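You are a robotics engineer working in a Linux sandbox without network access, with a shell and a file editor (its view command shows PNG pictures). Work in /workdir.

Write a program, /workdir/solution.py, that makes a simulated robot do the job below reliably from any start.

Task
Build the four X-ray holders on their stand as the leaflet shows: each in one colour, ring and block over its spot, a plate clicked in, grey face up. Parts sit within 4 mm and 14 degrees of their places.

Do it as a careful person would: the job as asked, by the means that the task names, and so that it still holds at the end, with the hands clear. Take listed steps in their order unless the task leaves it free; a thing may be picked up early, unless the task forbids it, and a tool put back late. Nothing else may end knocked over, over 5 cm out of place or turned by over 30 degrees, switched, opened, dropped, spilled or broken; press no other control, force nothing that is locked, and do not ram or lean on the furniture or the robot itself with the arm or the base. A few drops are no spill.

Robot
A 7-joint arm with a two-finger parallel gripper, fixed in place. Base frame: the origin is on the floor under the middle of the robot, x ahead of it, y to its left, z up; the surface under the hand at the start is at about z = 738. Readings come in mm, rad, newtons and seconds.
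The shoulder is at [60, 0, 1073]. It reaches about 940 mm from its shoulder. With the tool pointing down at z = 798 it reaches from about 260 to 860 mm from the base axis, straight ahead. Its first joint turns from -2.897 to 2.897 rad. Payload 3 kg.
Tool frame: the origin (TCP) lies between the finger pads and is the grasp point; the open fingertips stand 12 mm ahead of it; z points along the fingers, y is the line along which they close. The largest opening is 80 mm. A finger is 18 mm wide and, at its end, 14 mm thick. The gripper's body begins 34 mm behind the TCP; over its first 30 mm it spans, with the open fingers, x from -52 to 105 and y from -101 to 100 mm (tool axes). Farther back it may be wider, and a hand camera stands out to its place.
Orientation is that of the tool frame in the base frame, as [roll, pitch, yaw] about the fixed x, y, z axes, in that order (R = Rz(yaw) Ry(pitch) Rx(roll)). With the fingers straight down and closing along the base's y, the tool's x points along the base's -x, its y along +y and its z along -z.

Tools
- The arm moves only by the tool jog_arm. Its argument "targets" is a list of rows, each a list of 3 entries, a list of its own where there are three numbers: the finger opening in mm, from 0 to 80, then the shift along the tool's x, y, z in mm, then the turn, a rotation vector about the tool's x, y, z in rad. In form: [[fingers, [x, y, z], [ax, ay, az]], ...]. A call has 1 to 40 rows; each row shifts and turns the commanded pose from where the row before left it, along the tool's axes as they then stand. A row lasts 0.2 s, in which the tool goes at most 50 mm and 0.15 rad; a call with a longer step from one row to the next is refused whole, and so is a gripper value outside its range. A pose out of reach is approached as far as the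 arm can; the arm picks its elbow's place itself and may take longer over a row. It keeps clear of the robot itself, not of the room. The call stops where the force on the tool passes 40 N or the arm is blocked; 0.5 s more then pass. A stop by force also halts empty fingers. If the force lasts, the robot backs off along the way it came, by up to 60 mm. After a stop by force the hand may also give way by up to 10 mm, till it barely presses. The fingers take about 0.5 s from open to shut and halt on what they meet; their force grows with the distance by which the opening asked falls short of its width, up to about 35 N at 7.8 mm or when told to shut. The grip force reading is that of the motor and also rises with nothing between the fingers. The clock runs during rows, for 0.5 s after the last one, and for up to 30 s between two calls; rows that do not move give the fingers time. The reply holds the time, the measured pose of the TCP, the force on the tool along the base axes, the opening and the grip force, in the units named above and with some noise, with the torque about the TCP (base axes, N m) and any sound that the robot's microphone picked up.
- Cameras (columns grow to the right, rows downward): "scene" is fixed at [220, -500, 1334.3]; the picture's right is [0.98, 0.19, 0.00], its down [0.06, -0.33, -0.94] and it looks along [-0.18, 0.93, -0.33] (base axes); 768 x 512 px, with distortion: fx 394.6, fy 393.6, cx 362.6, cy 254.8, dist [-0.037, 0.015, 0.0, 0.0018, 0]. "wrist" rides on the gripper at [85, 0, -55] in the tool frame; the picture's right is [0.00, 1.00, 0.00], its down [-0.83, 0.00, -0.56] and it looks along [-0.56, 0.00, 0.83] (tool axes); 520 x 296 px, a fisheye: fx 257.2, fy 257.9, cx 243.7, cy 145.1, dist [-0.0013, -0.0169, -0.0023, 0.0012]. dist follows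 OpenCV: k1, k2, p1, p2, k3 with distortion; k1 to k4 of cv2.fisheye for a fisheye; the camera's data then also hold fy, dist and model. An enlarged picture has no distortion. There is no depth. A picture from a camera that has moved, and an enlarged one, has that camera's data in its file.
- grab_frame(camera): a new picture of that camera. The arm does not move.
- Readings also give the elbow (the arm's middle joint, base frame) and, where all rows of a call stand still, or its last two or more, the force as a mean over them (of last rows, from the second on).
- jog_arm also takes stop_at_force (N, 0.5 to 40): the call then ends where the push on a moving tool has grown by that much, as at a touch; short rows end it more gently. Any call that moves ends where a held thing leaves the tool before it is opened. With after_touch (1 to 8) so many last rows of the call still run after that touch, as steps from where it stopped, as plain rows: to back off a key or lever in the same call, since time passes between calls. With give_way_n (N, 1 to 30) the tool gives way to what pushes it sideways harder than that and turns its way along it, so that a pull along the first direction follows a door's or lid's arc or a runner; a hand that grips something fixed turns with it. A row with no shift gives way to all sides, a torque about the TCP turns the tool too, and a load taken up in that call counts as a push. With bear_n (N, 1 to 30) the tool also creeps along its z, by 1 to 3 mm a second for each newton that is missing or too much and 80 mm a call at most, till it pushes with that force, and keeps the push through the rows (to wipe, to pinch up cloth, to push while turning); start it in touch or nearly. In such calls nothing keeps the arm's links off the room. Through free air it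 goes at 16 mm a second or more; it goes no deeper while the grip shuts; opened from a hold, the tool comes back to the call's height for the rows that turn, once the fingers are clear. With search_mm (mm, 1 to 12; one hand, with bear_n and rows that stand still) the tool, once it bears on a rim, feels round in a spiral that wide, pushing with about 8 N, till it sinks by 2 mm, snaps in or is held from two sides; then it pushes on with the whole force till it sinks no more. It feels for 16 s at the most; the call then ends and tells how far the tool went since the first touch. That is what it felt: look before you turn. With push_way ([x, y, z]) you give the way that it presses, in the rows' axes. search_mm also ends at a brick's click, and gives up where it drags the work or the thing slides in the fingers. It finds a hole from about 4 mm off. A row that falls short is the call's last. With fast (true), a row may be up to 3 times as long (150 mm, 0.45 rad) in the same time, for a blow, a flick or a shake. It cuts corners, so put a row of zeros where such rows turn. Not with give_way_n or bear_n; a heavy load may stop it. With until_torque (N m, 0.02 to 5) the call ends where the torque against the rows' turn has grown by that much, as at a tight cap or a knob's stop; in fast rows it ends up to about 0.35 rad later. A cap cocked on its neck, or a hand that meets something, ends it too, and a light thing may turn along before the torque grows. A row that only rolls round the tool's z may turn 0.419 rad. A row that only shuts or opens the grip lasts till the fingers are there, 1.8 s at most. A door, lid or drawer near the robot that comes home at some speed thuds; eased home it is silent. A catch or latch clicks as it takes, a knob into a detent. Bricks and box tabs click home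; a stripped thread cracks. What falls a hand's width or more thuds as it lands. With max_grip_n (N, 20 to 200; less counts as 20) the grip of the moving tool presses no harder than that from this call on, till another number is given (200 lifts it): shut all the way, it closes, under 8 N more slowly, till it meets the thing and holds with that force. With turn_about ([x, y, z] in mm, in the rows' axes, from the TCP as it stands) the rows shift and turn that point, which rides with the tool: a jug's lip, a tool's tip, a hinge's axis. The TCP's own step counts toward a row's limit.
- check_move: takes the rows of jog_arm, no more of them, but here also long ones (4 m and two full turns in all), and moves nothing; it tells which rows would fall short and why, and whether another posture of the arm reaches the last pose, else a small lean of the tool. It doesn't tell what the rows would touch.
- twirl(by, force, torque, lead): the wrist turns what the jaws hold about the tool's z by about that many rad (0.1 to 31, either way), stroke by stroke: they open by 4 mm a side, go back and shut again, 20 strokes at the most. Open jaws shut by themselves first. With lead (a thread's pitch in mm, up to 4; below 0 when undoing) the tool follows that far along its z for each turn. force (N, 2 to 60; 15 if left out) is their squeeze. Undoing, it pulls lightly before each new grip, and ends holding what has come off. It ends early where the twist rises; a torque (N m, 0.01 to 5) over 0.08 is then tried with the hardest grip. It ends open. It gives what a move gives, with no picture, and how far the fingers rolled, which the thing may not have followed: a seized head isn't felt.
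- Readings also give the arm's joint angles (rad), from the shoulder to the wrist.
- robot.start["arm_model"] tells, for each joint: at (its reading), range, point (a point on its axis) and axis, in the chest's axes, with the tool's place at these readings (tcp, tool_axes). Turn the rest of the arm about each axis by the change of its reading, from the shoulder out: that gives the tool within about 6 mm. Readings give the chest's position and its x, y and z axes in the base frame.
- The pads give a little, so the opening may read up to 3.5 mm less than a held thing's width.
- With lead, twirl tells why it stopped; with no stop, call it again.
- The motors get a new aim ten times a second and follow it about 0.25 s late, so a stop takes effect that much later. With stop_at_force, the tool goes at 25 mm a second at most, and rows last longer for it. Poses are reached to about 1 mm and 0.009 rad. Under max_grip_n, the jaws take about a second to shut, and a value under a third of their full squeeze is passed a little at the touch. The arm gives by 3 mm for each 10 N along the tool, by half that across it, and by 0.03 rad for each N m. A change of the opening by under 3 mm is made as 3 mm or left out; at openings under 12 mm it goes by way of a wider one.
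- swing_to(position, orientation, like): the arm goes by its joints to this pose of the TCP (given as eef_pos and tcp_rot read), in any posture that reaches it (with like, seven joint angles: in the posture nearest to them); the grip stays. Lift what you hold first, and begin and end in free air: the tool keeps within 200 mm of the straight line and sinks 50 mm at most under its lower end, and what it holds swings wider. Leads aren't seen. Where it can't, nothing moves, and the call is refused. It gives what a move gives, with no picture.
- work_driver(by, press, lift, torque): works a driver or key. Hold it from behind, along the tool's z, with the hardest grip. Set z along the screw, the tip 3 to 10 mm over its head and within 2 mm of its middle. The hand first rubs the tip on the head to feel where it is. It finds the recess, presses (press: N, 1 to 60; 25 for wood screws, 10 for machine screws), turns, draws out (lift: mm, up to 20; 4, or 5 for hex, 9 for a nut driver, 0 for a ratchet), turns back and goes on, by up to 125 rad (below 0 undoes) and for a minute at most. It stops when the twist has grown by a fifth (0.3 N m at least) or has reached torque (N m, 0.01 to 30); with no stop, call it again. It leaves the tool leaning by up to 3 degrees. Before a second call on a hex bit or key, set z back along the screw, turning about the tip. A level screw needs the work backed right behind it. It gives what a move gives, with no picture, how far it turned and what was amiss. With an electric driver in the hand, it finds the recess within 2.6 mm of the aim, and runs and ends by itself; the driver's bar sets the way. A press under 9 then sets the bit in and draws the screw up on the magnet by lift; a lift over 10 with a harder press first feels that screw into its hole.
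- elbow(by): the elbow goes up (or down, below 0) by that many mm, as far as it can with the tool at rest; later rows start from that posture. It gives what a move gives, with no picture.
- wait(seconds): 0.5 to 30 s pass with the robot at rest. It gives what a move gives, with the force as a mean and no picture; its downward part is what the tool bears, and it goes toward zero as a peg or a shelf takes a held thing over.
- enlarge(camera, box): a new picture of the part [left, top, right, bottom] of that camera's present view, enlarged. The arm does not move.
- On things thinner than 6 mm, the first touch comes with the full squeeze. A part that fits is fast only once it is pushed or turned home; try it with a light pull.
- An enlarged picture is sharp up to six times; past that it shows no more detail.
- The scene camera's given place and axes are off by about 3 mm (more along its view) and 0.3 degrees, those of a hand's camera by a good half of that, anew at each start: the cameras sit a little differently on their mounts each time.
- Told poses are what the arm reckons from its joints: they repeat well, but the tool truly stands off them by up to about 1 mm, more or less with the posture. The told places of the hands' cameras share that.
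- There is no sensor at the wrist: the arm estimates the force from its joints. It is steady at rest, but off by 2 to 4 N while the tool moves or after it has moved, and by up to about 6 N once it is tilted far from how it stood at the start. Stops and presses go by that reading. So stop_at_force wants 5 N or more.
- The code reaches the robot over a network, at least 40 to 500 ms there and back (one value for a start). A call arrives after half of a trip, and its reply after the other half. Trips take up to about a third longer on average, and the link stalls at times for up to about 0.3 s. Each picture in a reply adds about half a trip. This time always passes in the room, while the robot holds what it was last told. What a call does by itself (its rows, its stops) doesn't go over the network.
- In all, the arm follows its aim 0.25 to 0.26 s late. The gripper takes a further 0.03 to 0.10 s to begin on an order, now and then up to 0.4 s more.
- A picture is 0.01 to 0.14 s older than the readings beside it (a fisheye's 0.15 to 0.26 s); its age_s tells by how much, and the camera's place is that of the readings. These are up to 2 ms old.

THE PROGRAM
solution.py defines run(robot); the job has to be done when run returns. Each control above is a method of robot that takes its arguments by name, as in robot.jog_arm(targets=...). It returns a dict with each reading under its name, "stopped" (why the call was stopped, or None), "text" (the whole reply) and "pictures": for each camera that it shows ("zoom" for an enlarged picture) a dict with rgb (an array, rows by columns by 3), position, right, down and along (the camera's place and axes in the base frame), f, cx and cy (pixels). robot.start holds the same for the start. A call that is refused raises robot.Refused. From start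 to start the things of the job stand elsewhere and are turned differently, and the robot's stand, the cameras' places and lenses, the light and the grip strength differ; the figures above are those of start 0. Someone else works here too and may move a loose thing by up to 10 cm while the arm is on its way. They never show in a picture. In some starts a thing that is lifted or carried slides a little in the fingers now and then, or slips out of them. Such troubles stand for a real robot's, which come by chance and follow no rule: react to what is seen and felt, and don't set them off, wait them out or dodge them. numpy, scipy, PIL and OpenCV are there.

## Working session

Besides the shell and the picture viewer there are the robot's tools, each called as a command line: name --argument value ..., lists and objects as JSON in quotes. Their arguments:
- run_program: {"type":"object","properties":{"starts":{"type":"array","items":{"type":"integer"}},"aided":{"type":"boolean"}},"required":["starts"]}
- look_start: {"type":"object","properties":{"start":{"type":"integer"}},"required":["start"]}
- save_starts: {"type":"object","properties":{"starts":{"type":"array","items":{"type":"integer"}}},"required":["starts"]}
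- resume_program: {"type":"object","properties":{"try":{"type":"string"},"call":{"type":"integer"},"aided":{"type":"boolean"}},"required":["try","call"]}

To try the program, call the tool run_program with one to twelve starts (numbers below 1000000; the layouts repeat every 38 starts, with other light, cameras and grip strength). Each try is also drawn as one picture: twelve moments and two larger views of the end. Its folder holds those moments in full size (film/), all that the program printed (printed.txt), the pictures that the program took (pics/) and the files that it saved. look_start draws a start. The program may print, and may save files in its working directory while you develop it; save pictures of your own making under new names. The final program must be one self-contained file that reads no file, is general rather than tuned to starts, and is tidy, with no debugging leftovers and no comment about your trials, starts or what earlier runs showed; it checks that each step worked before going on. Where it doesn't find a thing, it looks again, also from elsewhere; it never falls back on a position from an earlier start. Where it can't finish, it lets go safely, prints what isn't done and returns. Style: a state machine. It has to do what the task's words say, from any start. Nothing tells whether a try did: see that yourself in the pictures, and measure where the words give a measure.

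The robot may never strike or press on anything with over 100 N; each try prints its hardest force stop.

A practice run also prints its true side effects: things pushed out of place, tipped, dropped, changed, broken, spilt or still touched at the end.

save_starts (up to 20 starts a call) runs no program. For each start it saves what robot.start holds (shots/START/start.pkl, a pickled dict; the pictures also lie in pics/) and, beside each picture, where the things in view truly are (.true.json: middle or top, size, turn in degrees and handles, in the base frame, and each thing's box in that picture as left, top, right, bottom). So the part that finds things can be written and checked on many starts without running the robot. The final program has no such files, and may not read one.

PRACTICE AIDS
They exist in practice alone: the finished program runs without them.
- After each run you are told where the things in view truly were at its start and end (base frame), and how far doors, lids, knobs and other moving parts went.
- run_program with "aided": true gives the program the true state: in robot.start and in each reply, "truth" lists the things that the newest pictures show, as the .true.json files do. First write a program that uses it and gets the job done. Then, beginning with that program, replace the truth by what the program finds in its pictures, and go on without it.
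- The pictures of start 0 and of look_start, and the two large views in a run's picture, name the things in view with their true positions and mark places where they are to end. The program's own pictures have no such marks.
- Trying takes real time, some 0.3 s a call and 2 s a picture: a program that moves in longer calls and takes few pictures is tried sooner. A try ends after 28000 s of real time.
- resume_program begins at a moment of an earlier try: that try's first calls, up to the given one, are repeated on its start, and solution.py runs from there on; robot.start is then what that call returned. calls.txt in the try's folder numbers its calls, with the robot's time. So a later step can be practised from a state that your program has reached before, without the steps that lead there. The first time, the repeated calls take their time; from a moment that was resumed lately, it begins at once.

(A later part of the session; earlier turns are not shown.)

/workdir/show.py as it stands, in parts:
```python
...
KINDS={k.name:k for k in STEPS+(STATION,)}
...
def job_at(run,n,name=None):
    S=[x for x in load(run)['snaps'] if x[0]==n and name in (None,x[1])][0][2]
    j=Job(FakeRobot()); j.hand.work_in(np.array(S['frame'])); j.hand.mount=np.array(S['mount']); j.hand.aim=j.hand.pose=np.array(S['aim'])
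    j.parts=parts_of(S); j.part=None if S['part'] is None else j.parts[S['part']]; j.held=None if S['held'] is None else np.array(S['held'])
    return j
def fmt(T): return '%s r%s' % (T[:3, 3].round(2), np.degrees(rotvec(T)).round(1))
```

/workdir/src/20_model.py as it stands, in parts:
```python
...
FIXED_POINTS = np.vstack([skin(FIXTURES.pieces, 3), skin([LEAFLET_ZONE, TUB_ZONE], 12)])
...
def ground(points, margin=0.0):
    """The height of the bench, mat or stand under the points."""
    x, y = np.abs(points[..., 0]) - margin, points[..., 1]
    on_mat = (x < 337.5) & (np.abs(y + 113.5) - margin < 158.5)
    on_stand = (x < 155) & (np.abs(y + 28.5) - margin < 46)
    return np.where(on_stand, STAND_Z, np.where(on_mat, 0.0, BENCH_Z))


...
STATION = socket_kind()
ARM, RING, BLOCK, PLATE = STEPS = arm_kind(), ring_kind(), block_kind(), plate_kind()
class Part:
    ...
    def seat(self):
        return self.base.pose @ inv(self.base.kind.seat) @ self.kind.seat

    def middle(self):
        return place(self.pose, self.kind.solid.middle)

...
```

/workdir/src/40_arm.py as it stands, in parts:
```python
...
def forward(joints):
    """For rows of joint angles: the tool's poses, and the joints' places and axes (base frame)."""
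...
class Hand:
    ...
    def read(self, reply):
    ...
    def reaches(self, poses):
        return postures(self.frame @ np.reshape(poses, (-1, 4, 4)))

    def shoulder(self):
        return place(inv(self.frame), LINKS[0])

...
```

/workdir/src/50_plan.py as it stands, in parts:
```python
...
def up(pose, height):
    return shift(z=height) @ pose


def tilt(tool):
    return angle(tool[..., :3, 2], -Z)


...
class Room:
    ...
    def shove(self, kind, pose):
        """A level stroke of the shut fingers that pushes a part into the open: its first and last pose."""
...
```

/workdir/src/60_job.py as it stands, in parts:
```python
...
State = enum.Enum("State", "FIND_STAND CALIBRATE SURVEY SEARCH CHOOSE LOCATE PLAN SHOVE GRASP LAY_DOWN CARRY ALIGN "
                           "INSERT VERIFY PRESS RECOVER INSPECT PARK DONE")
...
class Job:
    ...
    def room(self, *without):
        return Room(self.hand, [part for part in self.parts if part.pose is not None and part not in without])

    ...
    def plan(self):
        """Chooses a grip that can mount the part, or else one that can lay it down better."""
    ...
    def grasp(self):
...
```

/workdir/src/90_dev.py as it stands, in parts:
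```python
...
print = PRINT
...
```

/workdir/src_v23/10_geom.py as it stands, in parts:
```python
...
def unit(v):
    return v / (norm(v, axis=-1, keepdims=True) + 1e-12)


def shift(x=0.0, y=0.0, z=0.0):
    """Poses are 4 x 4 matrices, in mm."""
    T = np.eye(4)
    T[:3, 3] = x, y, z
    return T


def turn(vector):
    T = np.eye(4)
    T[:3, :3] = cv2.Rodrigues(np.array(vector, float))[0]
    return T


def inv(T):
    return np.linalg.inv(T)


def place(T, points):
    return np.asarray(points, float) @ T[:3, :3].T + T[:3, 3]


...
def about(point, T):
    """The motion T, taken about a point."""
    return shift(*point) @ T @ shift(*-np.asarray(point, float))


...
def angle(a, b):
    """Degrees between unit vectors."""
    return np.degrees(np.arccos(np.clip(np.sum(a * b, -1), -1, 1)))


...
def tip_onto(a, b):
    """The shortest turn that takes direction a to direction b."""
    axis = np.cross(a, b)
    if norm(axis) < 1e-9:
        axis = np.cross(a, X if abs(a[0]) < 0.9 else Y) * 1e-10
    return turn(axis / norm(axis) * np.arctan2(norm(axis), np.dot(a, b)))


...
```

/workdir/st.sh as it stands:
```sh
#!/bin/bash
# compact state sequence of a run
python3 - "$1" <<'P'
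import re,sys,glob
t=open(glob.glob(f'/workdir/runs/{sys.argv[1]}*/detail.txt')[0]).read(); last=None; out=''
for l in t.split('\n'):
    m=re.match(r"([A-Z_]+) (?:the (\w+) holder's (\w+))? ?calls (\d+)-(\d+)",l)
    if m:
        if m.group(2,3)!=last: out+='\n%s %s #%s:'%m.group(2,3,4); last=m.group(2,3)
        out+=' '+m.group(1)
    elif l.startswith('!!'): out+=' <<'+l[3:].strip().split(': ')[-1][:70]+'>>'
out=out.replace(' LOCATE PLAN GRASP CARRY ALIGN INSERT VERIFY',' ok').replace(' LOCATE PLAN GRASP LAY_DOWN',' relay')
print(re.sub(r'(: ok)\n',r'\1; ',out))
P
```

run_program --starts '[10,11,12]' --aided true

```text
start 10: the program ran to its end; ended at 1687 s after 1007 calls; force stops 0; side effects: none; picture: runs/026_start10/film.png
truly, at the start (base frame, mm): teal collared arm middle [500.0, 501.0, 811.0], turned -45.0 degrees; teal aiming ring middle [693.0, 315.0, 758.0], turned -10.0 degrees; teal holder block middle [779.0, 162.0, 745.0], turned 71.0 degrees; orange collared arm middle [447.0, 448.0, 811.0], turned -45.0 degrees; orange aiming ring middle [404.0, 758.0, 758.0], turned -45.0 degrees; orange holder block middle [583.0, 242.0, 749.0], turned 108.0 degrees; purple collared arm middle [454.0, 547.0, 811.0], turned -45.0 degrees; purple aiming ring middle [798.0, 273.0, 758.0], turned 55.0 degrees; purple holder block middle [322.0, 543.0, 755.0], turned 165.0 degrees; green collared arm middle [401.0, 494.0, 811.0], turned -45.0 degrees; green aiming ring middle [467.0, 706.0, 758.0], turned 137.0 degrees; green holder block middle [380.0, 648.0, 755.0], turned 161.0 degrees; sleeved plate middle [564.0, 437.0, 759.0], turned -45.0 degrees; sleeved plate middle [507.0, 380.0, 759.0], turned -45.0 degrees; sleeved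 plate middle [617.0, 384.0, 759.0], turned -45.0 degrees; sleeved plate middle [560.0, 327.0, 759.0], turned -45.0 degrees
truly, at the end (base frame, mm): teal aiming ring middle [525.0, 620.0, 823.0], turned -45.0 degrees; teal holder block middle [526.0, 623.0, 884.0], turned -45.0 degrees; orange collared arm middle [601.0, 587.0, 825.0], turned -45.0 degrees; orange aiming ring middle [580.0, 565.0, 823.0], turned -45.0 degrees; orange holder block middle [581.0, 567.0, 884.0], turned -45.0 degrees; purple collared arm middle [657.0, 532.0, 825.0], turned -45.0 degrees; purple aiming ring middle [635.0, 510.0, 823.0], turned -45.0 degrees; purple holder block middle [636.0, 512.0, 884.0], turned -45.0 degrees; green collared arm middle [712.0, 477.0, 825.0], turned -45.0 degrees; green aiming ring middle [690.0, 455.0, 823.0], turned -45.0 degrees; green holder block middle [692.0, 456.0, 884.0], turned -45.0 degrees; sleeved plate middle [630.0, 506.0, 899.0], turned -45.0 degrees; sleeved plate middle [519.0, 616.0, 899.0], turned -45.0 degrees; sleeved plate middle [686.0, 450.0, 899.0], turned -45.0 degrees; sleeved plate middle [575.0, 561.0, 899.0], turned -45.0 degrees; holder stand middle [610.0, 540.0, 774.0], turned -45.0 degrees
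  CHAOS #273 drops the purple holder's ring at [146. -25. 168.], w 0.0
CARRY, the purple holder's ring: the arm stopped on its way
  CHAOS #307 drops the purple holder's ring at [156. -20. 180.], w 0.0
CARRY, the purple holder's ring: the arm stopped on its way
  CHAOS #404 drops the green holder's ring at [-215.  -42.   31.], w 10.8
GRASP, the green holder's ring: the arm stopped on its way
LAY_DOWN, the green holder's ring: it does not lie in the fingers as it should
  CHAOS #524 drops the purple holder's block at [-194. -250.   46.], w 20.6
GRASP, the purple holder's block: the arm stopped on its way
  CHAOS #547 drops the purple holder's block at [-198. -211.   44.], w 20.8
GRASP, the purple holder's block: the arm stopped on its way
  CHAOS #632 drops the teal holder's block at [ 236. -211.   62.], w 0.0
GRASP, the teal holder's block: the arm stopped on its way
CARRY, the teal holder's block: the arm stopped on its way
  CHAOS #824 drops the teal holder's plate at [-83. -57. 187.], w 0.0
CARRY, the teal holder's plate: the arm stopped on its way
All four holders are built.

start 11: the program ran to its end; ended at 2488 s after 1238 calls; force stops 0; side effects: none; picture: runs/026_start11/film.png
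truly, at the start (base frame, mm): teal collared arm middle [529.0, 268.0, 813.0], turned -59.0 degrees; teal aiming ring middle [756.0, 83.0, 759.0], turned 74.0 degrees; teal holder block middle [664.0, -58.0, 757.0], turned 173.0 degrees; orange collared arm middle [465.0, 229.0, 813.0], turned -59.0 degrees; orange aiming ring middle [510.0, 550.0, 759.0], turned -97.0 degrees; orange holder block middle [626.0, 72.0, 757.0], turned -54.0 degrees; purple collared arm middle [495.0, 324.0, 813.0], turned -59.0 degrees; purple aiming ring middle [863.0, -49.0, 749.0], turned 145.0 degrees; purple holder block middle [402.0, 462.0, 757.0], turned -11.0 degrees; green collared arm middle [431.0, 285.0, 813.0], turned -59.0 degrees; green aiming ring middle [545.0, 463.0, 759.0], turned -59.0 degrees; green holder block middle [339.0, 341.0, 752.0], turned -74.0 degrees; sleeved plate middle [575.0, 191.0, 761.0], turned -59.0 degrees; sleeved plate middle [507.0, 150.0, 761.0], turned -59.0 degrees; sleeved plate middle [614.0, 127.0, 761.0], turned -59.0 degrees; sleeved plate middle [546.0, 86.0, 761.0], turned -59.0 degrees
truly, at the end (base frame, mm): teal collared arm middle [608.0, 394.0, 827.0], turned -64.0 degrees; teal aiming ring middle [580.0, 381.0, 825.0], turned -64.0 degrees; teal holder block middle [583.0, 316.0, 764.0], turned -45.0 degrees; orange collared arm middle [648.0, 327.0, 827.0], turned -58.0 degrees; orange aiming ring middle [623.0, 310.0, 825.0], turned -57.0 degrees; orange holder block middle [650.0, 143.0, 757.0], turned 23.0 degrees; purple collared arm middle [688.0, 260.0, 827.0], turned -59.0 degrees; purple aiming ring middle [662.0, 245.0, 825.0], turned -59.0 degrees; purple holder block middle [664.0, 246.0, 885.0], turned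 -59.0 degrees; green collared arm middle [728.0, 194.0, 827.0], turned -59.0 degrees; green aiming ring middle [702.0, 178.0, 825.0], turned -59.0 degrees; green holder block middle [703.0, 181.0, 885.0], turned -62.0 degrees; sleeved plate middle [656.0, 241.0, 901.0], turned -59.0 degrees; sleeved plate middle [507.0, 150.0, 761.0], turned -59.0 degrees; sleeved plate middle [602.0, 155.0, 757.0], turned 30.0 degrees; sleeved plate middle [546.0, 86.0, 761.0], turned -59.0 degrees
 -2. 187.], w 0.0
CARRY, the green holder's arm: the arm stopped on its way
  CHAOS #229 drops the teal holder's ring at [-116.   -2.  181.], w 0.0
CARRY, the teal holder's ring: the arm stopped on its way
  CHAOS #267 drops the teal holder's ring at [-116.    0.  165.], w 0.0
ALIGN, the teal holder's ring: the arm stopped on its way
  CHAOS #330 drops the green holder's ring at [-222.  -48.   30.], w 0.0
GRASP, the green holder's ring: the arm stopped on its way
  CHAOS #416 drops the purple holder's ring at [408. -41.  20.], w 0.0
GRASP, the purple holder's ring: the arm stopped on its way
  CHAOS #504 drops the orange holder's ring at [-253. -137.  135.], w 0.0
CARRY, the orange holder's ring: the arm stopped on its way
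CARRY, the green holder's block: the arm stopped on its way
  CHAOS #634 drops the teal holder's block at [-55.  -6. 206.], w 0.0
CARRY, the teal holder's block: the arm stopped on its way
  CHAOS #670 drops the orange holder's block at [135. -95. 236.], w 0.0
CARRY, the orange holder's block: the arm stopped on its way
  CHAOS #709 drops the purple holder's block at [-304. -120.  175.], w 0.0
CARRY, the purple holder's block: the arm stopped on its way
  CHAOS #762 drops the purple holder's block at [-230. -210.   46.], w 0.0
GRASP, the purple holder's block: the arm stopped on its way
SHOVE, the teal holder's block: there is no room to grip it or to push it free
SHOVE, the teal holder's block: there is no room to grip it or to push it free
SHOVE, the teal holder's block: there is no room to grip it or to push it free
SHOVE, the teal holder's block: there is no room to grip it or to push it free
SHOVE, the teal holder's block: there is no room to grip it or to push it free
SHOVE, the teal holder's block: there is no room to grip it or to push it free
SHOVE, the green holder's plate: there is no room to grip it or to push it free
SHOVE, the green holder's plate: there is no room to grip it or to push it free
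SHOVE, the green holder's plate: there is no room to grip it or to push it free
SHOVE, the green holder's plate: there is no room to grip it or to push it free
SHOVE, the green holder's plate: there is no room to grip it or to push it free
SHOVE, the green holder's plate: there is no room to grip it or to push it free
SHOVE, the green holder's plate: there is no room to grip it or to push it free
Not done: the teal holder's block; the teal holder's plate; the orange holder's block; the orange holder's plate; the green holder's plate

start 12: the program ran to its end; ended at 1594 s after 1051 calls; force stops 0; side effects: none; picture: runs/026_start12/film.png
truly, at the start (base frame, mm): teal collared arm middle [374.0, 465.0, 805.0], turned -35.0 degrees; teal aiming ring middle [651.0, 410.0, 751.0], turned -35.0 degrees; teal holder block middle [658.0, 224.0, 748.0], turned 8.0 degrees; orange collared arm middle [331.0, 403.0, 805.0], turned -35.0 degrees; orange aiming ring middle [235.0, 702.0, 751.0], turned -35.0 degrees; orange holder block middle [521.0, 261.0, 748.0], turned -44.0 degrees; purple collared arm middle [321.0, 502.0, 805.0], turned -35.0 degrees; purple aiming ring middle [718.0, 325.0, 751.0], turned -69.0 degrees; purple holder block middle [214.0, 573.0, 748.0], turned -37.0 degrees; green collared arm middle [278.0, 441.0, 805.0], turned -35.0 degrees; green aiming ring middle [311.0, 649.0, 751.0], turned -35.0 degrees; green holder block middle [204.0, 472.0, 748.0], turned -103.0 degrees; sleeved plate middle [448.0, 413.0, 753.0], turned -35.0 degrees; sleeved plate middle [402.0, 348.0, 753.0], turned -35.0 degrees; sleeved plate middle [509.0, 370.0, 753.0], turned -35.0 degrees; sleeved plate middle [463.0, 304.0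, 753.0], turned -35.0 degrees
truly, at the end (base frame, mm): teal collared arm middle [396.0, 611.0, 819.0], turned -35.0 degrees; teal aiming ring middle [378.0, 586.0, 817.0], turned -35.0 degrees; teal holder block middle [380.0, 588.0, 877.0], turned -35.0 degrees; orange collared arm middle [460.0, 567.0, 819.0], turned -35.0 degrees; orange aiming ring middle [442.0, 542.0, 817.0], turned -35.0 degrees; orange holder block middle [444.0, 543.0, 877.0], turned -35.0 degrees; purple collared arm middle [523.0, 522.0, 819.0], turned -35.0 degrees; purple aiming ring middle [506.0, 497.0, 817.0], turned -35.0 degrees; purple holder block middle [507.0, 499.0, 877.0], turned -35.0 degrees; green collared arm middle [587.0, 477.0, 819.0], turned -35.0 degrees; green aiming ring middle [569.0, 452.0, 817.0], turned -35.0 degrees; green holder block middle [570.0, 454.0, 877.0], turned -35.0 degrees; sleeved plate middle [502.0, 491.0, 892.0], turned -35.0 degrees; sleeved plate middle [374.0, 581.0, 892.0], turned -35.0 degrees; sleeved plate middle [565.0, 447.0, 892.0], turned -35.0 degrees; sleeved plate middle [438.0, 536.0, 892.0], turned -35.0 degrees
  CHAOS #98 drops the orange holder's arm at [-40.  -3. 168.], w 0.0
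ALIGN, the orange holder's arm: the arm stopped on its way
  CHAOS #162 drops the teal holder's arm at [ -50. -135.  141.], w 0.0
GRASP, the teal holder's arm: the arm stopped on its way
  CHAOS #190 drops the purple holder's arm at [ 39.  -2. 187.], w 0.0
CARRY, the purple holder's arm: the arm stopped on its way
  CHAOS #215 drops the teal holder's arm at [ -50. -135.  142.], w 0.0
GRASP, the teal holder's arm: the arm stopped on its way
  CHAOS #387 drops the green holder's ring at [ 16. -10. 174.], w 0.0
CARRY, the green holder's ring: the arm stopped on its way
  CHAOS #426 drops the green holder's ring at [104. -10. 181.], w 0.0
CARRY, the green holder's ring: the arm stopped on its way
  CHAOS #503 drops the teal holder's ring at [224. -11. 181.], w 0.0
CARRY, the teal holder's ring: the arm stopped on its way
  CHAOS #600 drops the green holder's block at [-173. -217.   37.], w 21.3
GRASP, the green holder's block: the arm stopped on its way
  CHAOS #703 drops the teal holder's block at [ 306. -152.   35.], w 21.3
GRASP, the teal holder's block: the arm stopped on its way
  CHAOS #812 drops the orange holder's plate at [ 115. -213.   51.], w 0.0
GRASP, the orange holder's plate: the arm stopped on its way
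  CHAOS #946 drops the purple holder's plate at [  40. -133.   26.], w 0.0
GRASP, the purple holder's plate: the arm stopped on its way
  CHAOS #973 drops the purple holder's plate at [  40. -134.  180.], w 0.0
CARRY, the purple holder's plate: the arm stopped on its way
All four holders are built.
```

```bash
cd /workdir; for s in 10 11 12; do ./st.sh 026_start$s | sed 's/<<the arm stopped on its way>>//g; s/drops the .* holder.s [a-z]* at/@/'; done; grep -B3 -A14 "!! CARRY, the green holder's block" runs/026_start11/detail.txt | cut -c1-260
```

```text
None None #0: FIND_STAND CALIBRATE SURVEY SEARCH
green arm #92: ok; orange arm #125: ok; purple arm #158: ok; teal arm #191: ok; teal ring #224: ok; purple ring #257: LOCATE PLAN GRASP <<CHAOS #273 @ [156. -20. 180.], w 0.0>> CARRY  RECOVER LOCATE SURVEY ok
orange ring #357: ok; green ring #390: LOCATE PLAN <<CHAOS #404 @ [-215.  -42.   31.], w 10.>> GRASP  RECOVER LAY_DOWN <<it does not lie in the fingers as it should>> RECOVER LOCATE SURVEY relay ok
orange block #477: ok; purple block #510: LOCATE PLAN <<CHAOS #524 @ [-198. -211.   44.], w 2>> GRASP  RECOVER LAY_DOWN ok
teal block #596: relay LOCATE PLAN <<CHAOS #632 @ [ 236. -211.   62.], w 0.0>> GRASP  RECOVER LOCATE SURVEY LOCATE PLAN GRASP CARRY  RECOVER LOCATE SURVEY ok
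green block #713: relay ok
orange plate #770: ok; teal plate #808: LOCATE PLAN GRASP <<CHAOS #824 @ [-83. -57. 187.], w 0.0>> CARRY  RECOVER LOCATE SURVEY relay ok
purple plate #906: ok; green plate #944: ok INSPECT PARK <<All four holders are built.>>

None None #0: FIND_STAND CALIBRATE SURVEY
orange arm #73: ok; green arm #106: LOCATE PLAN GRASP <<CHAOS #123 @ [117.  -2. 187.], w 0.0>> CARRY  RECOVER LOCATE SURVEY
purple arm #134: ok; teal arm #167: ok; green arm #200: LOCATE VERIFY
teal ring #212: LOCATE PLAN GRASP <<CHAOS #229 @ [-116.    0.  165.], w 0.0>> ALIGN  RECOVER LOCATE SURVEY ok
green ring #316: LOCATE PLAN <<CHAOS #330 @ [-222.  -48.   30.], w 0.0>> GRASP  RECOVER LOCATE SURVEY relay ok
purple ring #402: LOCATE PLAN <<CHAOS #416 @ [408. -41.  20.], w 0.0>> GRASP  RECOVER LOCATE SURVEY ok
orange ring #466: relay LOCATE PLAN GRASP <<CHAOS #504 @ [-253. -137.  135.], w 0.>> CARRY  RECOVER LOCATE SURVEY ok
green block #554: LOCATE PLAN GRASP CARRY  RECOVER LAY_DOWN ok
teal block #618: LOCATE PLAN GRASP <<CHAOS #634 @ [-55.  -6. 206.], w 0.0>> CARRY  RECOVER LOCATE SURVEY
orange block #651: LOCATE PLAN GRASP <<CHAOS #670 @ [135. -95. 236.], w 0.0>> CARRY  RECOVER LOCATE SURVEY
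purple block #693: LOCATE PLAN GRASP <<CHAOS #709 @ [-230. -210.   46.], w 0>> GRASP  RECOVER LOCATE SURVEY ok
orange block #814: LOCATE PLAN SHOVE LOCATE PLAN SHOVE LOCATE PLAN SHOVE LOCATE PLAN SHOVE
teal block #869: LOCATE PLAN SHOVE <<there is no room to grip it or to push it free>> RECOVER LOCATE PLAN SHOVE <<there is no room to grip it or to push it free>> RECOVER
orange block #886: LOCATE PLAN SHOVE LOCATE PLAN SHOVE LOCATE PLAN SHOVE LOCATE PLAN SHOVE LOCATE PLAN SHOVE LOCATE PLAN SHOVE
teal block #964: LOCATE PLAN SHOVE <<there is no room to grip it or to push it free>> RECOVER LOCATE PLAN SHOVE <<there is no room to grip it or to push it free>> RECOVER
orange block #981: LOCATE PLAN SHOVE LOCATE PLAN SHOVE LOCATE PLAN SHOVE LOCATE PLAN SHOVE LOCATE PLAN SHOVE LOCATE PLAN SHOVE
teal block #1063: LOCATE PLAN SHOVE <<there is no room to grip it or to push it free>> RECOVER LOCATE PLAN SHOVE <<there is no room to grip it or to push it free>> RECOVER
orange block #1080: LOCATE PLAN SHOVE LOCATE PLAN SHOVE
purple plate #1105: ok; green plate #1143: LOCATE PLAN SHOVE <<there is no room to grip it or to push it free>> RECOVER LOCATE PLAN SHOVE <<there is no room to grip it or to push it free>> RECOVER LOCATE PLAN SHOVE LOCATE PLAN SHOVE <<there is no room to grip it or to push it free>> RECOVER LOCATE PLAN SHOVE <<there is no room to grip it or to push it free>> RECOVER LOCATE PLAN SHOVE <<there is no room to grip it or to push it free>> RECOVER LOCATE PLAN SHOVE <<there is no room to grip it or to push it free>> RECOVER LOCATE PLAN SHOVE <<there is no room to grip it or to push it free>> RECOVER
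green block #1213: INSPECT PARK <<the teal holder's block; the teal holder's plate; the orange holder's >>

None None #0: FIND_STAND CALIBRATE SURVEY
orange arm #74: LOCATE PLAN GRASP CARRY <<CHAOS #98 @ [-40.  -3. 168.], w 0.0>> ALIGN  RECOVER LOCATE SURVEY
green arm #115: ok; teal arm #148: LOCATE PLAN <<CHAOS #162 @ [ -50. -135.  141.], w 0.0>> GRASP  RECOVER LOCATE SURVEY
purple arm #173: LOCATE PLAN GRASP <<CHAOS #190 @ [ 39.  -2. 187.], w 0.0>> CARRY  RECOVER LOCATE SURVEY
teal arm #201: LOCATE PLAN <<CHAOS #215 @ [ -50. -135.  142.], w 0.0>> GRASP  RECOVER LOCATE SURVEY ok
orange arm #259: LOCATE VERIFY
purple arm #271: LOCATE VERIFY
purple ring #283: ok; orange ring #316: ok; green ring #349: relay LOCATE PLAN GRASP <<CHAOS #387 @ [104. -10. 181.], w 0.0>> CARRY  RECOVER LOCATE SURVEY relay
teal ring #466: relay LOCATE PLAN GRASP <<CHAOS #503 @ [224. -11. 181.], w 0.0>> CARRY  RECOVER LOCATE SURVEY ok
green ring #553: ok; green block #586: LOCATE PLAN <<CHAOS #600 @ [-173. -217.   37.], w 21>> GRASP  RECOVER LAY_DOWN ok
orange block #650: ok; teal block #689: LOCATE PLAN <<CHAOS #703 @ [ 306. -152.   35.], w 21.>> GRASP  RECOVER LAY_DOWN ok
purple block #758: ok; orange plate #798: LOCATE PLAN <<CHAOS #812 @ [ 115. -213.   51.], w 0>> GRASP  RECOVER LOCATE SURVEY
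teal plate #823: ok; orange plate #858: ok; green plate #896: ok; purple plate #932: LOCATE PLAN <<CHAOS #946 @ [  40. -134.  180.], w 0>> CARRY  RECOVER LOCATE SURVEY ok
green plate #1020: INSPECT PARK <<All four holders are built.>>
    fit green block pics [136] x1 share 0.94 n240 [-201.58 -226.29    3.77] r[ 38.   -4.9 -14.6]
    #570 jog_arm t942.8 at [-205.7 -240.3  201. ] F[-0.9 -0.4 -1. ] w21.6  ["out of reach, approached as far as the arm can: row 1 (row 1: the arm would meet the robot's body; short by 9.0 mm and 0.0 rad)"]
CARRY the green holder's block calls 567-570 t943 cpu 1.9
!! CARRY, the green holder's block: the arm stopped on its way
    #571 jog_arm t943.7 at [-205.7 -240.1  202.4] F[-0.9 -0.3 -1.2] w21.6  ["out of reach, approached as far as the arm can: row 1 (row 1: the arm would meet the robot's body; short by 14.0 mm and 0.0 rad)"]
RECOVER the green holder's block calls 570-571 t944 cpu 0.0
LAY_DOWN the green holder's block calls 571-585 t970 cpu 0.8
    fit green block pics [137] x1 share 0.99 n232 [-201.19 -225.66  179.09] r[ 38.1  -4.9 -14.5]
    fit green arm pics [138, 139] x1 share 0.84 n196 [116.96  -0.13  13.97] r[ 0.5  0.1 -0. ]
    fit green ring pics [138, 139] x1 share 0.94 n417 [117.15  -0.31  66.68] r[ 2.7 -0.   0.2]
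LOCATE the green holder's block calls 585-591 t979 cpu 0.2
    fit green block pics [141, 140] x1 share 0.97 n537 [-201.49 -199.21    2.11] r[28.1  5.  19.4]
    TRUTH [-190.1 -229.9    5.8] tilt 29 mine [-190.3 -230.3    6.1]
PLAN the green holder's block calls 591-591 t979 cpu 0.4
    pick cost 6.7 opening 36 tilt 23 pad [ 0.   1.4 24.5] dir [ 0.   -0.1  -0.99] tumble False
GRASP the green holder's block calls 591-598 t992 cpu 0.1
    fit green block pics [142] x1 share 0.97 n242 [-201.31 -199.51    2.75] r[28.8  5.  19.4]
CARRY the green holder's block calls 598-601 t999 cpu 0.9
```

```bash
cd /workdir && grep -A3 -E "^LOCATE the (orange|teal) holder's block|^LOCATE the green holder's plate" runs/026_start11/detail.txt | grep -E "fit .* pics \[[0-9]+, " | cut -c1-120 | awk 'NR>2' | head -32; grep -E "^ +#(8[2-9]|9[0-9])[0-9] " runs/026_start11/detail.txt | cut -c1-150 | head -8
```

```text
    fit orange block pics [156, 155] x1 share 1.00 n515 [ 166.06 -118.75    2.39] r[28.3  0.9  4.1]
    fit teal block pics [158, 159, 160] x1 share 0.90 n520 [-70.59 -29.93  17.93] r[41.5  5.2 13.6]
    fit orange block pics [193, 192] x1 share 1.00 n531 [ 90.56 -90.18   2.51] r[23.9 20.8 80.8]
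    fit orange block pics [195, 194] x1 share 0.90 n496 [ 84.84 -90.49   2.64] r[23.7 20.9 81.2]
    fit orange block pics [197, 196] x1 share 0.96 n490 [ 91.76 -87.99   2.48] r[23.9 20.4 79.3]
    fit orange block pics [199, 198] x1 share 0.97 n526 [ 88.07 -89.39   2.16] r[23.5 20.6 80.6]
    fit teal block pics [201, 200] x1 share 0.92 n512 [-70.5  -29.95  17.21] r[41.5  5.5 13.7]
    fit teal block pics [203, 202] x1 share 0.91 n512 [-70.9  -29.95  17.66] r[41.6  5.4 13.5]
    fit orange block pics [205, 204] x2 share 0.98 n523 [ 98.67 -85.89   2.79] r[24.4 19.9 77.5]
    fit orange block pics [207, 206] x1 share 0.99 n523 [ 96.38 -86.49   2.63] r[24.3 20.  77.5]
    fit orange block pics [209, 208] x1 share 0.99 n525 [ 91.06 -87.58   2.53] r[24.2 20.2 78.4]
    fit orange block pics [211, 210] x1 share 0.99 n523 [ 86.41 -89.6    2.52] r[23.5 20.6 80.3]
    fit orange block pics [213, 212] x1 share 1.00 n523 [ 95.95 -86.53   1.95] r[24.1 19.9 78.1]
    fit orange block pics [215, 214] x1 share 0.97 n508 [ 90.6  -89.29   2.91] r[23.8 20.9 80.3]
    fit teal block pics [217, 216] x8 share 0.90 n539 [-70.64 -29.64  17.65] r[41.5  5.3 13.5]
    fit teal block pics [219, 218] x7 share 0.89 n536 [-70.72 -29.89  18.31] r[41.6  5.5 13.6]
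    fit orange block pics [221, 220] x1 share 0.99 n496 [ 86.02 -89.46   2.32] r[23.8 20.8 80.7]
    fit orange block pics [223, 222] x1 share 0.98 n528 [ 93.52 -87.19   2.53] r[23.5 20.2 78.5]
    fit orange block pics [225, 224] x1 share 1.00 n537 [ 88.69 -90.46   2.43] r[23.8 20.8 81. ]
    fit orange block pics [227, 226] x1 share 0.99 n522 [ 83.32 -90.37   3.13] r[23.7 21.1 81.2]
    fit orange block pics [229, 228] x1 share 0.95 n491 [ 92.88 -87.19   2.53] r[24.  20.3 78.6]
    fit orange block pics [231, 230] x1 share 0.98 n523 [ 88.42 -89.04   2.57] r[23.6 20.6 80.1]
    fit teal block pics [233, 232] x1 share 0.92 n511 [-70.54 -29.85  17.35] r[41.4  5.5 13.7]
    fit teal block pics [235, 234] x1 share 0.95 n511 [-70.8  -29.72  17.28] r[41.4  5.1 13.5]
    fit orange block pics [237, 236] x1 share 1.00 n533 [ 82.99 -89.54   2.68] r[23.9 20.6 80.4]
    fit orange block pics [239, 238] x1 share 0.99 n519 [ 89.54 -87.39   2.9 ] r[24.1 20.4 78.8]
    fit light plate pics [248, 247] x16 share 0.86 n308 [  89.39 -128.85    6.6 ] r[-10.8 -10.5  86.5]
    fit light plate pics [250, 249] x1 share 1.00 n308 [  89.53 -129.16    6.71] r[-10.7 -11.1  86.4]
    fit light plate pics [252, 251] x1 share 1.00 n306 [  89.39 -129.28    7.65] r[-10.8 -10.7  86.4]
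    fit light plate pics [254, 253] x1 share 1.00 n308 [  85.01 -129.05    6.47] r[-9.8 -9.8 88. ]
    fit light plate pics [256, 255] x1 share 1.00 n308 [  85.26 -128.58    6.3 ] r[-9.5 -9.6 88.1]
    fit light plate pics [258, 257] x1 share 1.00 n308 [  85.04 -128.71    6.22] r[-9.7 -9.8 88.1]
    #840 jog_arm t1402.7 at [ 75.2 -99.9  30.1] F[-0.3 -0.9  0.9] w0.0 stopped in row 5: the force on the tool changed by as much as was asked; the co
    #868 jog_arm t1469.3 at [ 82.7 -98.   28.3] F[-1.9 -0.5  0.8] w0.0 stopped in row 6: the force on the tool changed by as much as was asked; the co
    #995 jog_arm t1869.2 at [ 76.7 -99.2  27.9] F[-0.2  0.4  0.5] w0.0 stopped in row 5: the force on the tool changed by as much as was asked; the co
```

```bash
cd /workdir && ./py show.py 026_start11 192,193,200,201,249,250 3 0.9
```

```text
(no output)
```

View /workdir/tmp/a.png

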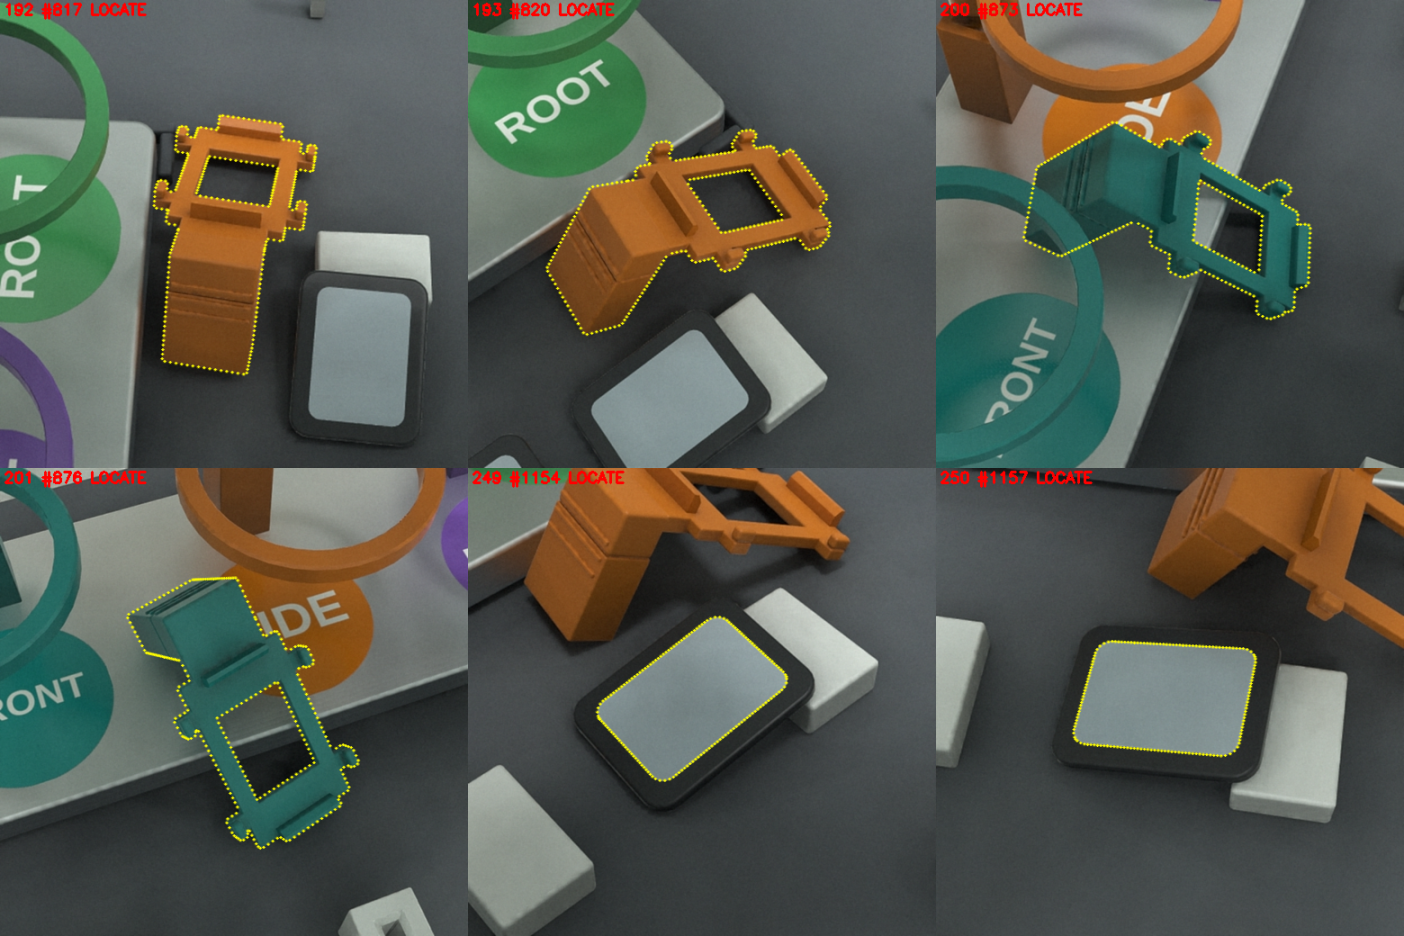

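```bash
cd /workdir && grep -h -i -E "left the|leaves|slipp" runs/*/detail.txt | cut -c1-170 | head -12; cat > mc.py <<'E'
"""mc.py kind N [seed]: how many fallen poses can be taken"""
from show import *
from scipy.optimize import minimize
np.set_printoptions(precision=1,suppress=True,linewidth=200)
kind=KINDS[sys.argv[1]]; N=int(sys.argv[2]); only=[int(x) for x in sys.argv[3:]]
j=job_at('026_start11',73,'LOCATE'); hand=j.hand; start_poses=[p.pose for p in j.parts]
def setup(rng):
    same=[p for p in j.parts if p.kind is kind]; order=list(rng.permutation(4)); n=rng.integers(0,4)
    if kind in (ARM,PLATE): order=sorted(order,key=lambda i:round(start_poses[j.parts.index(same[i])][1,3]/30))
    for p,T in zip(j.parts,start_poses):
        if p.kind is STATION: continue
        p.done=STEPS.index(p.kind)<STEPS.index(kind) or p in [same[i] for i in order[:n]]; p.pose=p.seat() if p.done else T
        p.misses=0; p.tries=1; p.shoved=[]
    return same[order[n]]
def settle(part,T):
    pts=np.vstack([FIXED_POINTS]+[place(p.pose,p.kind.fine) for p in j.parts if p is not part and not(p.done and p.kind in (RING,BLOCK,PLATE))])
    H=np.full((1400,1000),-99.,np.float32); ij=(pts[:,:2]+[700,500]).round().astype(int); np.maximum.at(H,(ij[:,0],ij[:,1]),pts[:,2]); H=cv2.morphologyEx(H,cv2.MORPH_CLOSE,np.ones((7,7)))
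    c=place(T,kind.weight_at)
    def at(v):
        U=about(c,turn([v[0],v[1],0]))@T; P=place(U,kind.coarse); ij=(P[:,:2]+[700,500]).round().astype(int)
        return up(U,(np.maximum(H[ij[:,0],ij[:,1]],ground(P))-P[:,2]).max())
    v=np.zeros(2)
    for s in (.3,.05): v=minimize(lambda v:place(at(v),kind.weight_at)[2],v,method='Nelder-Mead',options=dict(initial_simplex=v+np.array([[0,0],[s,0],[0,s]]))).x
    return at(v)
res={}; t00=time.time()
for i in only or range(N):
    rng=np.random.default_rng(i); j.part=part=setup(rng); a=part.middle(); b=place(part.seat(),kind.solid.middle)
    while True:
        xy=a+(b-a)*(0 if kind in (ARM,PLATE) and i%2 else rng.uniform(.2,1))+rng.normal(0,25,3)
        rests=kind.rests+[kind.bottoms[0]]*(3 if kind is not ARM else 0); down=rests[rng.integers(len(rests))]
        T=settle(part,shift(*xy[:2])@turn(Z*rng.uniform(0,7))@tip_onto(down,-Z)@shift(*-np.array(kind.weight_at,float)))
        if (lambda P:(P[:,2]-ground(P)).min())(place(T,kind.coarse))<10 and angle(-T[2,:3],down)<35: break
    part.pose=T; log=[]; t0=time.time(); out='loop'
    for k in range(6):
        s=j.plan()
        if s is State.GRASP: out=('final' if j.pick.grasp.final else 'relay')+('*' if getattr(j.pick.grasp,'askew',0) else '')+('+shove' if k else ''); break
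        st=j.plan_shove() if hasattr(j,'plan_shove') else j.room(part).shove(kind,part.pose)
        if not st: out='stuck'; break
        d=(st[1]-st[0])[:3,3]; d-=5*unit(d); part.pose=settle(part,shift(*d)@part.pose); log.append(d[:2].round().tolist())
    res[out]=res.get(out,0)+1
    if out in('stuck','loop') or only: print(i,out,place(T,kind.solid.middle),'down',-T[2,:3],'x',T[:3,0],log,'%.0fs'%(time.time()-t0))
print(kind.name,res,'%.0fs'%(time.time()-t00))
E
export OMP_NUM_THREADS=1 OPENBLAS_NUM_THREADS=1; (timeout 560 ./py mc.py plate 40 > tmp/mc_plate.txt; ) & (timeout 560 ./py mc.py block 30 > tmp/mc_block.txt) ; wait; cat tmp/mc_plate.txt tmp/mc_block.txt
```

```text
    #452 jog_arm t756.5 at [-256.6 -211.2  180.6] F[ 0.3 -1.  -0.9] w0.0 stopped in row 3: the held thing left the tool; the commanded pose is now the measured one ['stop
    #337 jog_arm t590.6 at [-205.4 -118.2  150.3] F[ 1.  -0.6 -0.8] w0.0 stopped in row 3: the held thing left the tool; the commanded pose is now the measured one ['stop
    #169 swing_to t310.7 at [-217.2  -94.2   61.9] F[1.8 0.1 3. ] w0.0 the held thing left the tool; the commanded pose is now the measured one ['stopped: the held thing 
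    #199 jog_arm t361.9 at [-205.4  -17.9  166.5] F[ 1.7  0.  -0.2] w0.0 stopped in row 4: the held thing left the tool; the commanded pose is now the measured one ['stop
    #182 swing_to t301.0 at [-264.2 -189.9   56.8] F[ 1.1 -0.6 -0.4] w0.0 the held thing left the tool; the commanded pose is now the measured one ['stopped: the held thi
    #199 jog_arm t331.7 at [-263.3 -183.3   61.8] F[-0.  -1.2 -0.4] w0.0 stopped in row 4: the held thing left the tool; the commanded pose is now the measured one ['stop
    #239 jog_arm t402.9 at [-278.  -149.8   59.7] F[ 0.4 -1.6 -1.9] w0.0 stopped in row 4: the held thing left the tool; the commanded pose is now the measured one ['stop
    #425 jog_arm t644.0 at [ 288.8 -195.6  200.3] F[0.3 0.9 2.8] w0.0 stopped in row 5: the held thing left the tool; the commanded pose is now the measured one ['stopped
    #678 jog_arm t1033.8 at [-181.1 -201.2   54. ] F[1.9 1.1 0.3] w0.0 stopped in row 4: the held thing left the tool; the commanded pose is now the measured one ['stoppe
    #405 jog_arm t689.5 at [-215.5  -42.8   56.4] F[-0.8 -0.2  1. ] w0.0 stopped in row 2: the held thing left the tool; the commanded pose is now the measured one 
    #663 jog_arm t1131.0 at [ 235.3 -211.4  194.5] F[-0.1  1.5  1. ] w0.0 stopped in row 4: the held thing left the tool; the commanded pose is now the measured one 
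2 stuck [-77.2 -17.3  15.5] down [-0. -0. -1.] x [0.9 0.4 0. ] [] 9s
4 stuck [  -1.5 -107.4    1.5] down [-0. -0. -1.] x [0.3 0.9 0. ] [[-6.0, 10.0]] 19s
6 stuck [ 35.2 -99.9   9.4] down [ 0.2  0.2 -0.9] x [ 0.7  0.7 -0.2] [[-45.0, 0.0]] 17s
10 stuck [-11.2 -66.5  15.5] down [-0. -0. -1.] x [ 0.9 -0.4  0. ] [] 11s
13 stuck [  63.7 -131.1    6.6] down [-0.   0.2 -1. ] x [-0.4 -0.9  0. ] [] 11s
14 stuck [-75.6 -86.9   9.8] down [ 0.5 -0.  -0.9] x [ 0.3 -0.8 -0.5] [] 25s
16 loop [  22.3 -118.6   10.1] down [ 0.4 -0.1  0.9] x [-0.9  0.3 -0.4] [[-24.0, -6.0], [-3.0, 12.0], [0.0, 12.0], [-12.0, 0.0], [12.0, 0.0], [-12.0, 0.0]] 59s
20 stuck [ 49.6 -85.2  11. ] down [-0.2 -0.3 -0.9] x [0.8 0.5 0.2] [] 24s
28 stuck [103.5 -46.9  15.3] down [-0.1 -0.1  1. ] x [-0.9 -0.4  0.1] [] 10s
30 stuck [  3.9 -34.6  15.5] down [-0. -0. -1.] x [0.7 0.7 0. ] [] 11s
36 stuck [  62.4 -117.1   10.5] down [ 0.5  0.1 -0.9] x [ 0.9 -0.2 -0.5] [[12.0, -3.0], [12.0, -3.0]] 36s
38 stuck [-78.5 -68.8  15.5] down [-0. -0. -1.] x [-0.9 -0.3  0. ] [] 9s
plate {'relay': 15, 'stuck': 11, 'final': 10, 'loop': 1, 'relay+shove': 2, 'final+shove': 1} 313s
1 stuck [ 31.1 -93.   17.8] down [ 0.  -0.5 -0.8] x [ 0.7 -0.7 -0. ] [[-25.0, 0.0], [-6.0, 10.0], [-10.0, 6.0]] 69s
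7 stuck [ 29.1 -91.6  19.4] down [ 0.  -0.5 -0.9] x [ 0.9 -0.5 -0. ] [[-24.0, 6.0], [-6.0, 10.0]] 77s
9 stuck [ 33.  -60.1  13.7] down [-0.  -0.7 -0.7] x [1.  0.1 0. ] [] 29s
10 stuck [  0.9 -51.1  47.2] down [-0.  1. -0.] x [ 0.9 -0.4  0. ] [] 1s
11 stuck [ 29.  -82.4  31.8] down [ 1.   0.2 -0.2] x [ 0.3  0.1 -1. ] [] 27s
12 stuck [-47.6 -54.7  29.6] down [ 1.  -0.  -0.3] x [ 0.2  0.2 -1. ] [] 29s
13 stuck [-65.2 -43.1  29.6] down [ 1.  -0.  -0.3] x [ 0.2  0.1 -1. ] [] 30s
15 stuck [ 56.8 -70.8  12.2] down [ 0.  -0.3 -1. ] x [-0.7  0.7 -0. ] [] 25s
25 loop [  24.4 -114.6    7.3] down [ 0.  -0.4 -0.9] x [ 0.7 -0.7 -0. ] [[-12.0, 3.0], [-12.0, 0.0], [12.0, 0.0], [-12.0, 0.0], [12.0, 0.0], [-12.0, 0.0]] 33s
28 stuck [-57.9 -35.2  36.4] down [-0.   0.3  1. ] x [0.9 0.4 0. ] [] 28s
block {'relay': 18, 'stuck': 9, 'relay+shove': 1, 'final': 1, 'loop': 1} 366s
```

```bash
cd /workdir && python3 - <<'E'
s=open('mc.py').read()
s=s.replace("        rests=kind.rests+","        if NEAR:\n            xy=a+rng.normal(0,55,3)\n            if xy[1]<-300 or xy[1]>25: continue\n        rests=kind.rests+").replace("res={};","import os; NEAR=os.environ.get('NEAR'); res={};")
open('mc.py','w').write(s)
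E
export OMP_NUM_THREADS=1 OPENBLAS_NUM_THREADS=1 NEAR=1; (timeout 560 ./py mc.py ring 120 > tmp/mc_plate.txt; ) & (timeout 560 ./py mc.py block 120 > tmp/mc_block.txt) ; wait; cat tmp/mc_plate.txt tmp/mc_block.txt
```

```text
66 stuck [-216.7  -15.7   27.5] down [ 0.8  0.6 -0. ] x [ 0.4  0.5 -0.8] [] 18s
82 stuck [125.8 -59.4  41.3] down [0.8 0.6 0. ] x [-0.6  0.3 -0.8] [] 1s
ring {'relay': 75, 'final': 42, 'relay+shove': 1, 'stuck': 2} 81s
block {'relay': 68, 'final': 52} 58s
```

```bash
cd /workdir && cat > tmp/d3.py <<'E'
from show import *
np.set_printoptions(precision=2,suppress=True,linewidth=200)
j=job_at('026_start11',571,'LAY_DOWN'); h=j.hand
print(fmt(h.frame@h.aim),'tilt',tilt(h.aim), 'shoulder',h.shoulder()); 
for dz in (-170,-100,0,50):
    q,ok=h.reaches(up(h.aim,dz)); print(dz,q,ok, forward(q)[1][0][[3,5]].round().tolist())
print((h.frame@h.aim).round(2))
E
./py tmp/d3.py; grep -h "out of reach" runs/*/detail.txt | cut -c1-260 | head; sed -n 566,572p runs/026_start11/calls.txt | cut -c1-300; ls runs/026_start11 runs/026_start11/film | head -40
```

```text
[356.2 346.  953.6] r[-21.4 152.4   5. ] tilt 26.300710289264284 shoulder [ -62.84 -672.62  321.78]
-170 [[ 1.58  0.53 -0.5   2.67  0.37 -0.32  0.53]] [ True] [[97.0, 223.0, 1309.0], [215.0, 259.0, 936.0]]
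-100 [[ 0.86  0.16 -0.09  2.57 -1.53  0.2   1.98]] [False] [[151.0, 94.0, 1372.0], [320.0, 252.0, 1055.0]]
0 [[ 0.7  -0.17  0.13  2.7  -0.81  0.3   1.3 ]] [ True] [[74.0, 26.0, 1398.0], [271.0, 233.0, 1129.0]]
50 [[ 0.72 -0.3   0.16  2.7  -0.55  0.41  1.07]] [ True] [[39.0, -1.0, 1399.0], [253.0, 236.0, 1170.0]]
[[ -0.86  -0.28   0.43 356.2 ]
 [ -0.25   0.96   0.12 346.  ]
 [ -0.44  -0.    -0.9  953.6 ]
 [  0.     0.     0.     1.  ]]
    #852 jog_arm t1272.7 at [-39.3   8.1 209.1] F[ 2.7 -0.7  0. ] w9.9  ['out of reach, approached as far as the arm can: row 2 (row 2: the arm is stretched; short by 8.0 mm and 0.0 rad)']
    #570 jog_arm t942.8 at [-205.7 -240.3  201. ] F[-0.9 -0.4 -1. ] w21.6  ["out of reach, approached as far as the arm can: row 1 (row 1: the arm would meet the robot's body; short by 9.0 mm and 0.0 rad)"]
    #571 jog_arm t943.7 at [-205.7 -240.1  202.4] F[-0.9 -0.3 -1.2] w21.6  ["out of reach, approached as far as the arm can: row 1 (row 1: the arm would meet the robot's body; short by 14.0 mm and 0.0 rad)"]
566 935.8 s jog_arm
567 937.3 s jog_arm
568 939.4 s jog_arm
569 940.9 s jog_arm
570 942.8 s jog_arm
571 943.7 s jog_arm
572 945.0 s wait
runs/026_start11:
calls.txt
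detail.txt
film
film.png
log.pkl
pics
printed.txt
solution.py

runs/026_start11/film:
00_0s.png
01_75s.png
02_146s.png
03_228s.png
04_354s.png
05_550s.png
06_835s.png
07_1029s.png
08_1269s.png
09_1589s.png
10_2085s.png
11_2488s.png
```

```bash
cd /workdir && cat > solution.py <<'E'
import numpy as np
from scipy.spatial.transform import Rotation as R
def run(robot):
    r=robot.start; print(r['joint angles'],r['elbow'],r['eef_pos'])
    print([ (j['range']) for j in r['arm_model']['joints']] if 'arm_model' in r and 'joints' in r['arm_model'] else '')
    def row(r,v): return [0,[float(x) for x in R.from_euler('xyz',r['tcp_rot']).inv().apply(v)],[0,0,0]]
    for v in ([0,0,30],[0,0,100],[20,20,30],[-20,-20,0],[20,-20,0],[-20,20,0]):
        print(v,robot.check_move(targets=[row(r,v)])['text'][:300])
    r=robot.swing_to(position=r['eef_pos'],orientation=r['tcp_rot'],like=[0.7,-0.17,0.13,2.7,-0.81,0.3,1.3]); print(r['joint angles'],r['stopped'])
    for v in ([0,0,30],[0,0,100],[-20,-20,0],[-40,-40,0],[-60,-60,0]):
        print(v,robot.check_move(targets=[row(r,v)])['text'][:300])
E
```

```text
(no output)
```

resume_program --try "026_start11" --call 570

```text
start 11: the program crashed; ended at 945 s after 7 calls; force stops 0; side effects: holder block green is still touched; picture: runs/027_start11/film.png
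truly, at the start (base frame, mm): teal collared arm middle [529.0, 268.0, 813.0], turned -59.0 degrees; teal aiming ring middle [756.0, 83.0, 759.0], turned 74.0 degrees; teal holder block middle [664.0, -58.0, 757.0], turned 173.0 degrees; orange collared arm middle [465.0, 229.0, 813.0], turned -59.0 degrees; orange aiming ring middle [510.0, 550.0, 759.0], turned -97.0 degrees; orange holder block middle [626.0, 72.0, 757.0], turned -54.0 degrees; purple collared arm middle [495.0, 324.0, 813.0], turned -59.0 degrees; purple aiming ring middle [863.0, -49.0, 749.0], turned 145.0 degrees; purple holder block middle [402.0, 462.0, 757.0], turned -11.0 degrees; green collared arm middle [431.0, 285.0, 813.0], turned -59.0 degrees; green aiming ring middle [545.0, 463.0, 759.0], turned -59.0 degrees; green holder block middle [339.0, 341.0, 752.0], turned -74.0 degrees; sleeved plate middle [575.0, 191.0, 761.0], turned -59.0 degrees; sleeved plate middle [507.0, 150.0, 761.0], turned -59.0 degrees; sleeved plate middle [614.0, 127.0, 761.0], turned -59.0 degrees; sleeved plate middle [546.0, 86.0, 761.0], turned -59.0 degrees
truly, at the end (base frame, mm): teal collared arm middle [607.0, 394.0, 827.0], turned -59.0 degrees; teal aiming ring middle [581.0, 378.0, 825.0], turned -59.0 degrees; teal holder block middle [664.0, -58.0, 757.0], turned 173.0 degrees; orange collared arm middle [648.0, 327.0, 827.0], turned -59.0 degrees; orange aiming ring middle [622.0, 312.0, 825.0], turned -59.0 degrees; orange holder block middle [626.0, 72.0, 757.0], turned -54.0 degrees; purple collared arm middle [688.0, 261.0, 827.0], turned -59.0 degrees; purple aiming ring middle [662.0, 245.0, 825.0], turned -59.0 degrees; purple holder block middle [402.0, 462.0, 757.0], turned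 -11.0 degrees; green collared arm middle [729.0, 194.0, 827.0], turned -59.0 degrees; green aiming ring middle [703.0, 178.0, 825.0], turned -59.0 degrees; green holder block middle [339.0, 341.0, 927.0], turned -74.0 degrees; sleeved plate middle [575.0, 191.0, 761.0], turned -59.0 degrees; sleeved plate middle [507.0, 150.0, 761.0], turned -59.0 degrees; sleeved plate middle [614.0, 127.0, 761.0], turned -59.0 degrees; sleeved plate middle [546.0, 86.0, 761.0], turned -59.0 degrees
[2.85, 0.492, -1.768, 2.726, 0.635, 0.241, 0.257] [-46.2, 116.0, 1358.9] [356.2, 346.0, 952.2]

[0, 0, 30] would fall short: row 1 (row 1: the arm would meet the robot's body; short by 30.0 mm and 0.0 rad; another posture of the arm reaches the last pose)
[0, 0, 100] would fall short: row 1 (row 1: the arm would meet the robot's body; short by 100.0 mm and 0.0 rad; another posture of the arm reaches the last pose)
[20, 20, 30] every row is in reach
[-20, -20, 0] would fall short: row 1 (row 1: the arm would meet the robot's body; short by 28.0 mm and 0.0 rad; another posture of the arm reaches the last pose)
[20, -20, 0] every row is in reach
[-20, 20, 0] would fall short: row 1 (row 1: the arm would meet the robot's body; short by 27.0 mm and 0.0 rad; another posture of the arm reaches the last pose)
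Traceback (most recent call last):
  File "solution.py", line 9, in run
    r=robot.swing_to(position=r['eef_pos'],orientation=r['tcp_rot'],like=[0.7,-0.17,0.13,2.7,-0.81,0.3,1.3]); print(r['joint angles'],r['stopped'])
Refused: it found no way there; nothing moved
```

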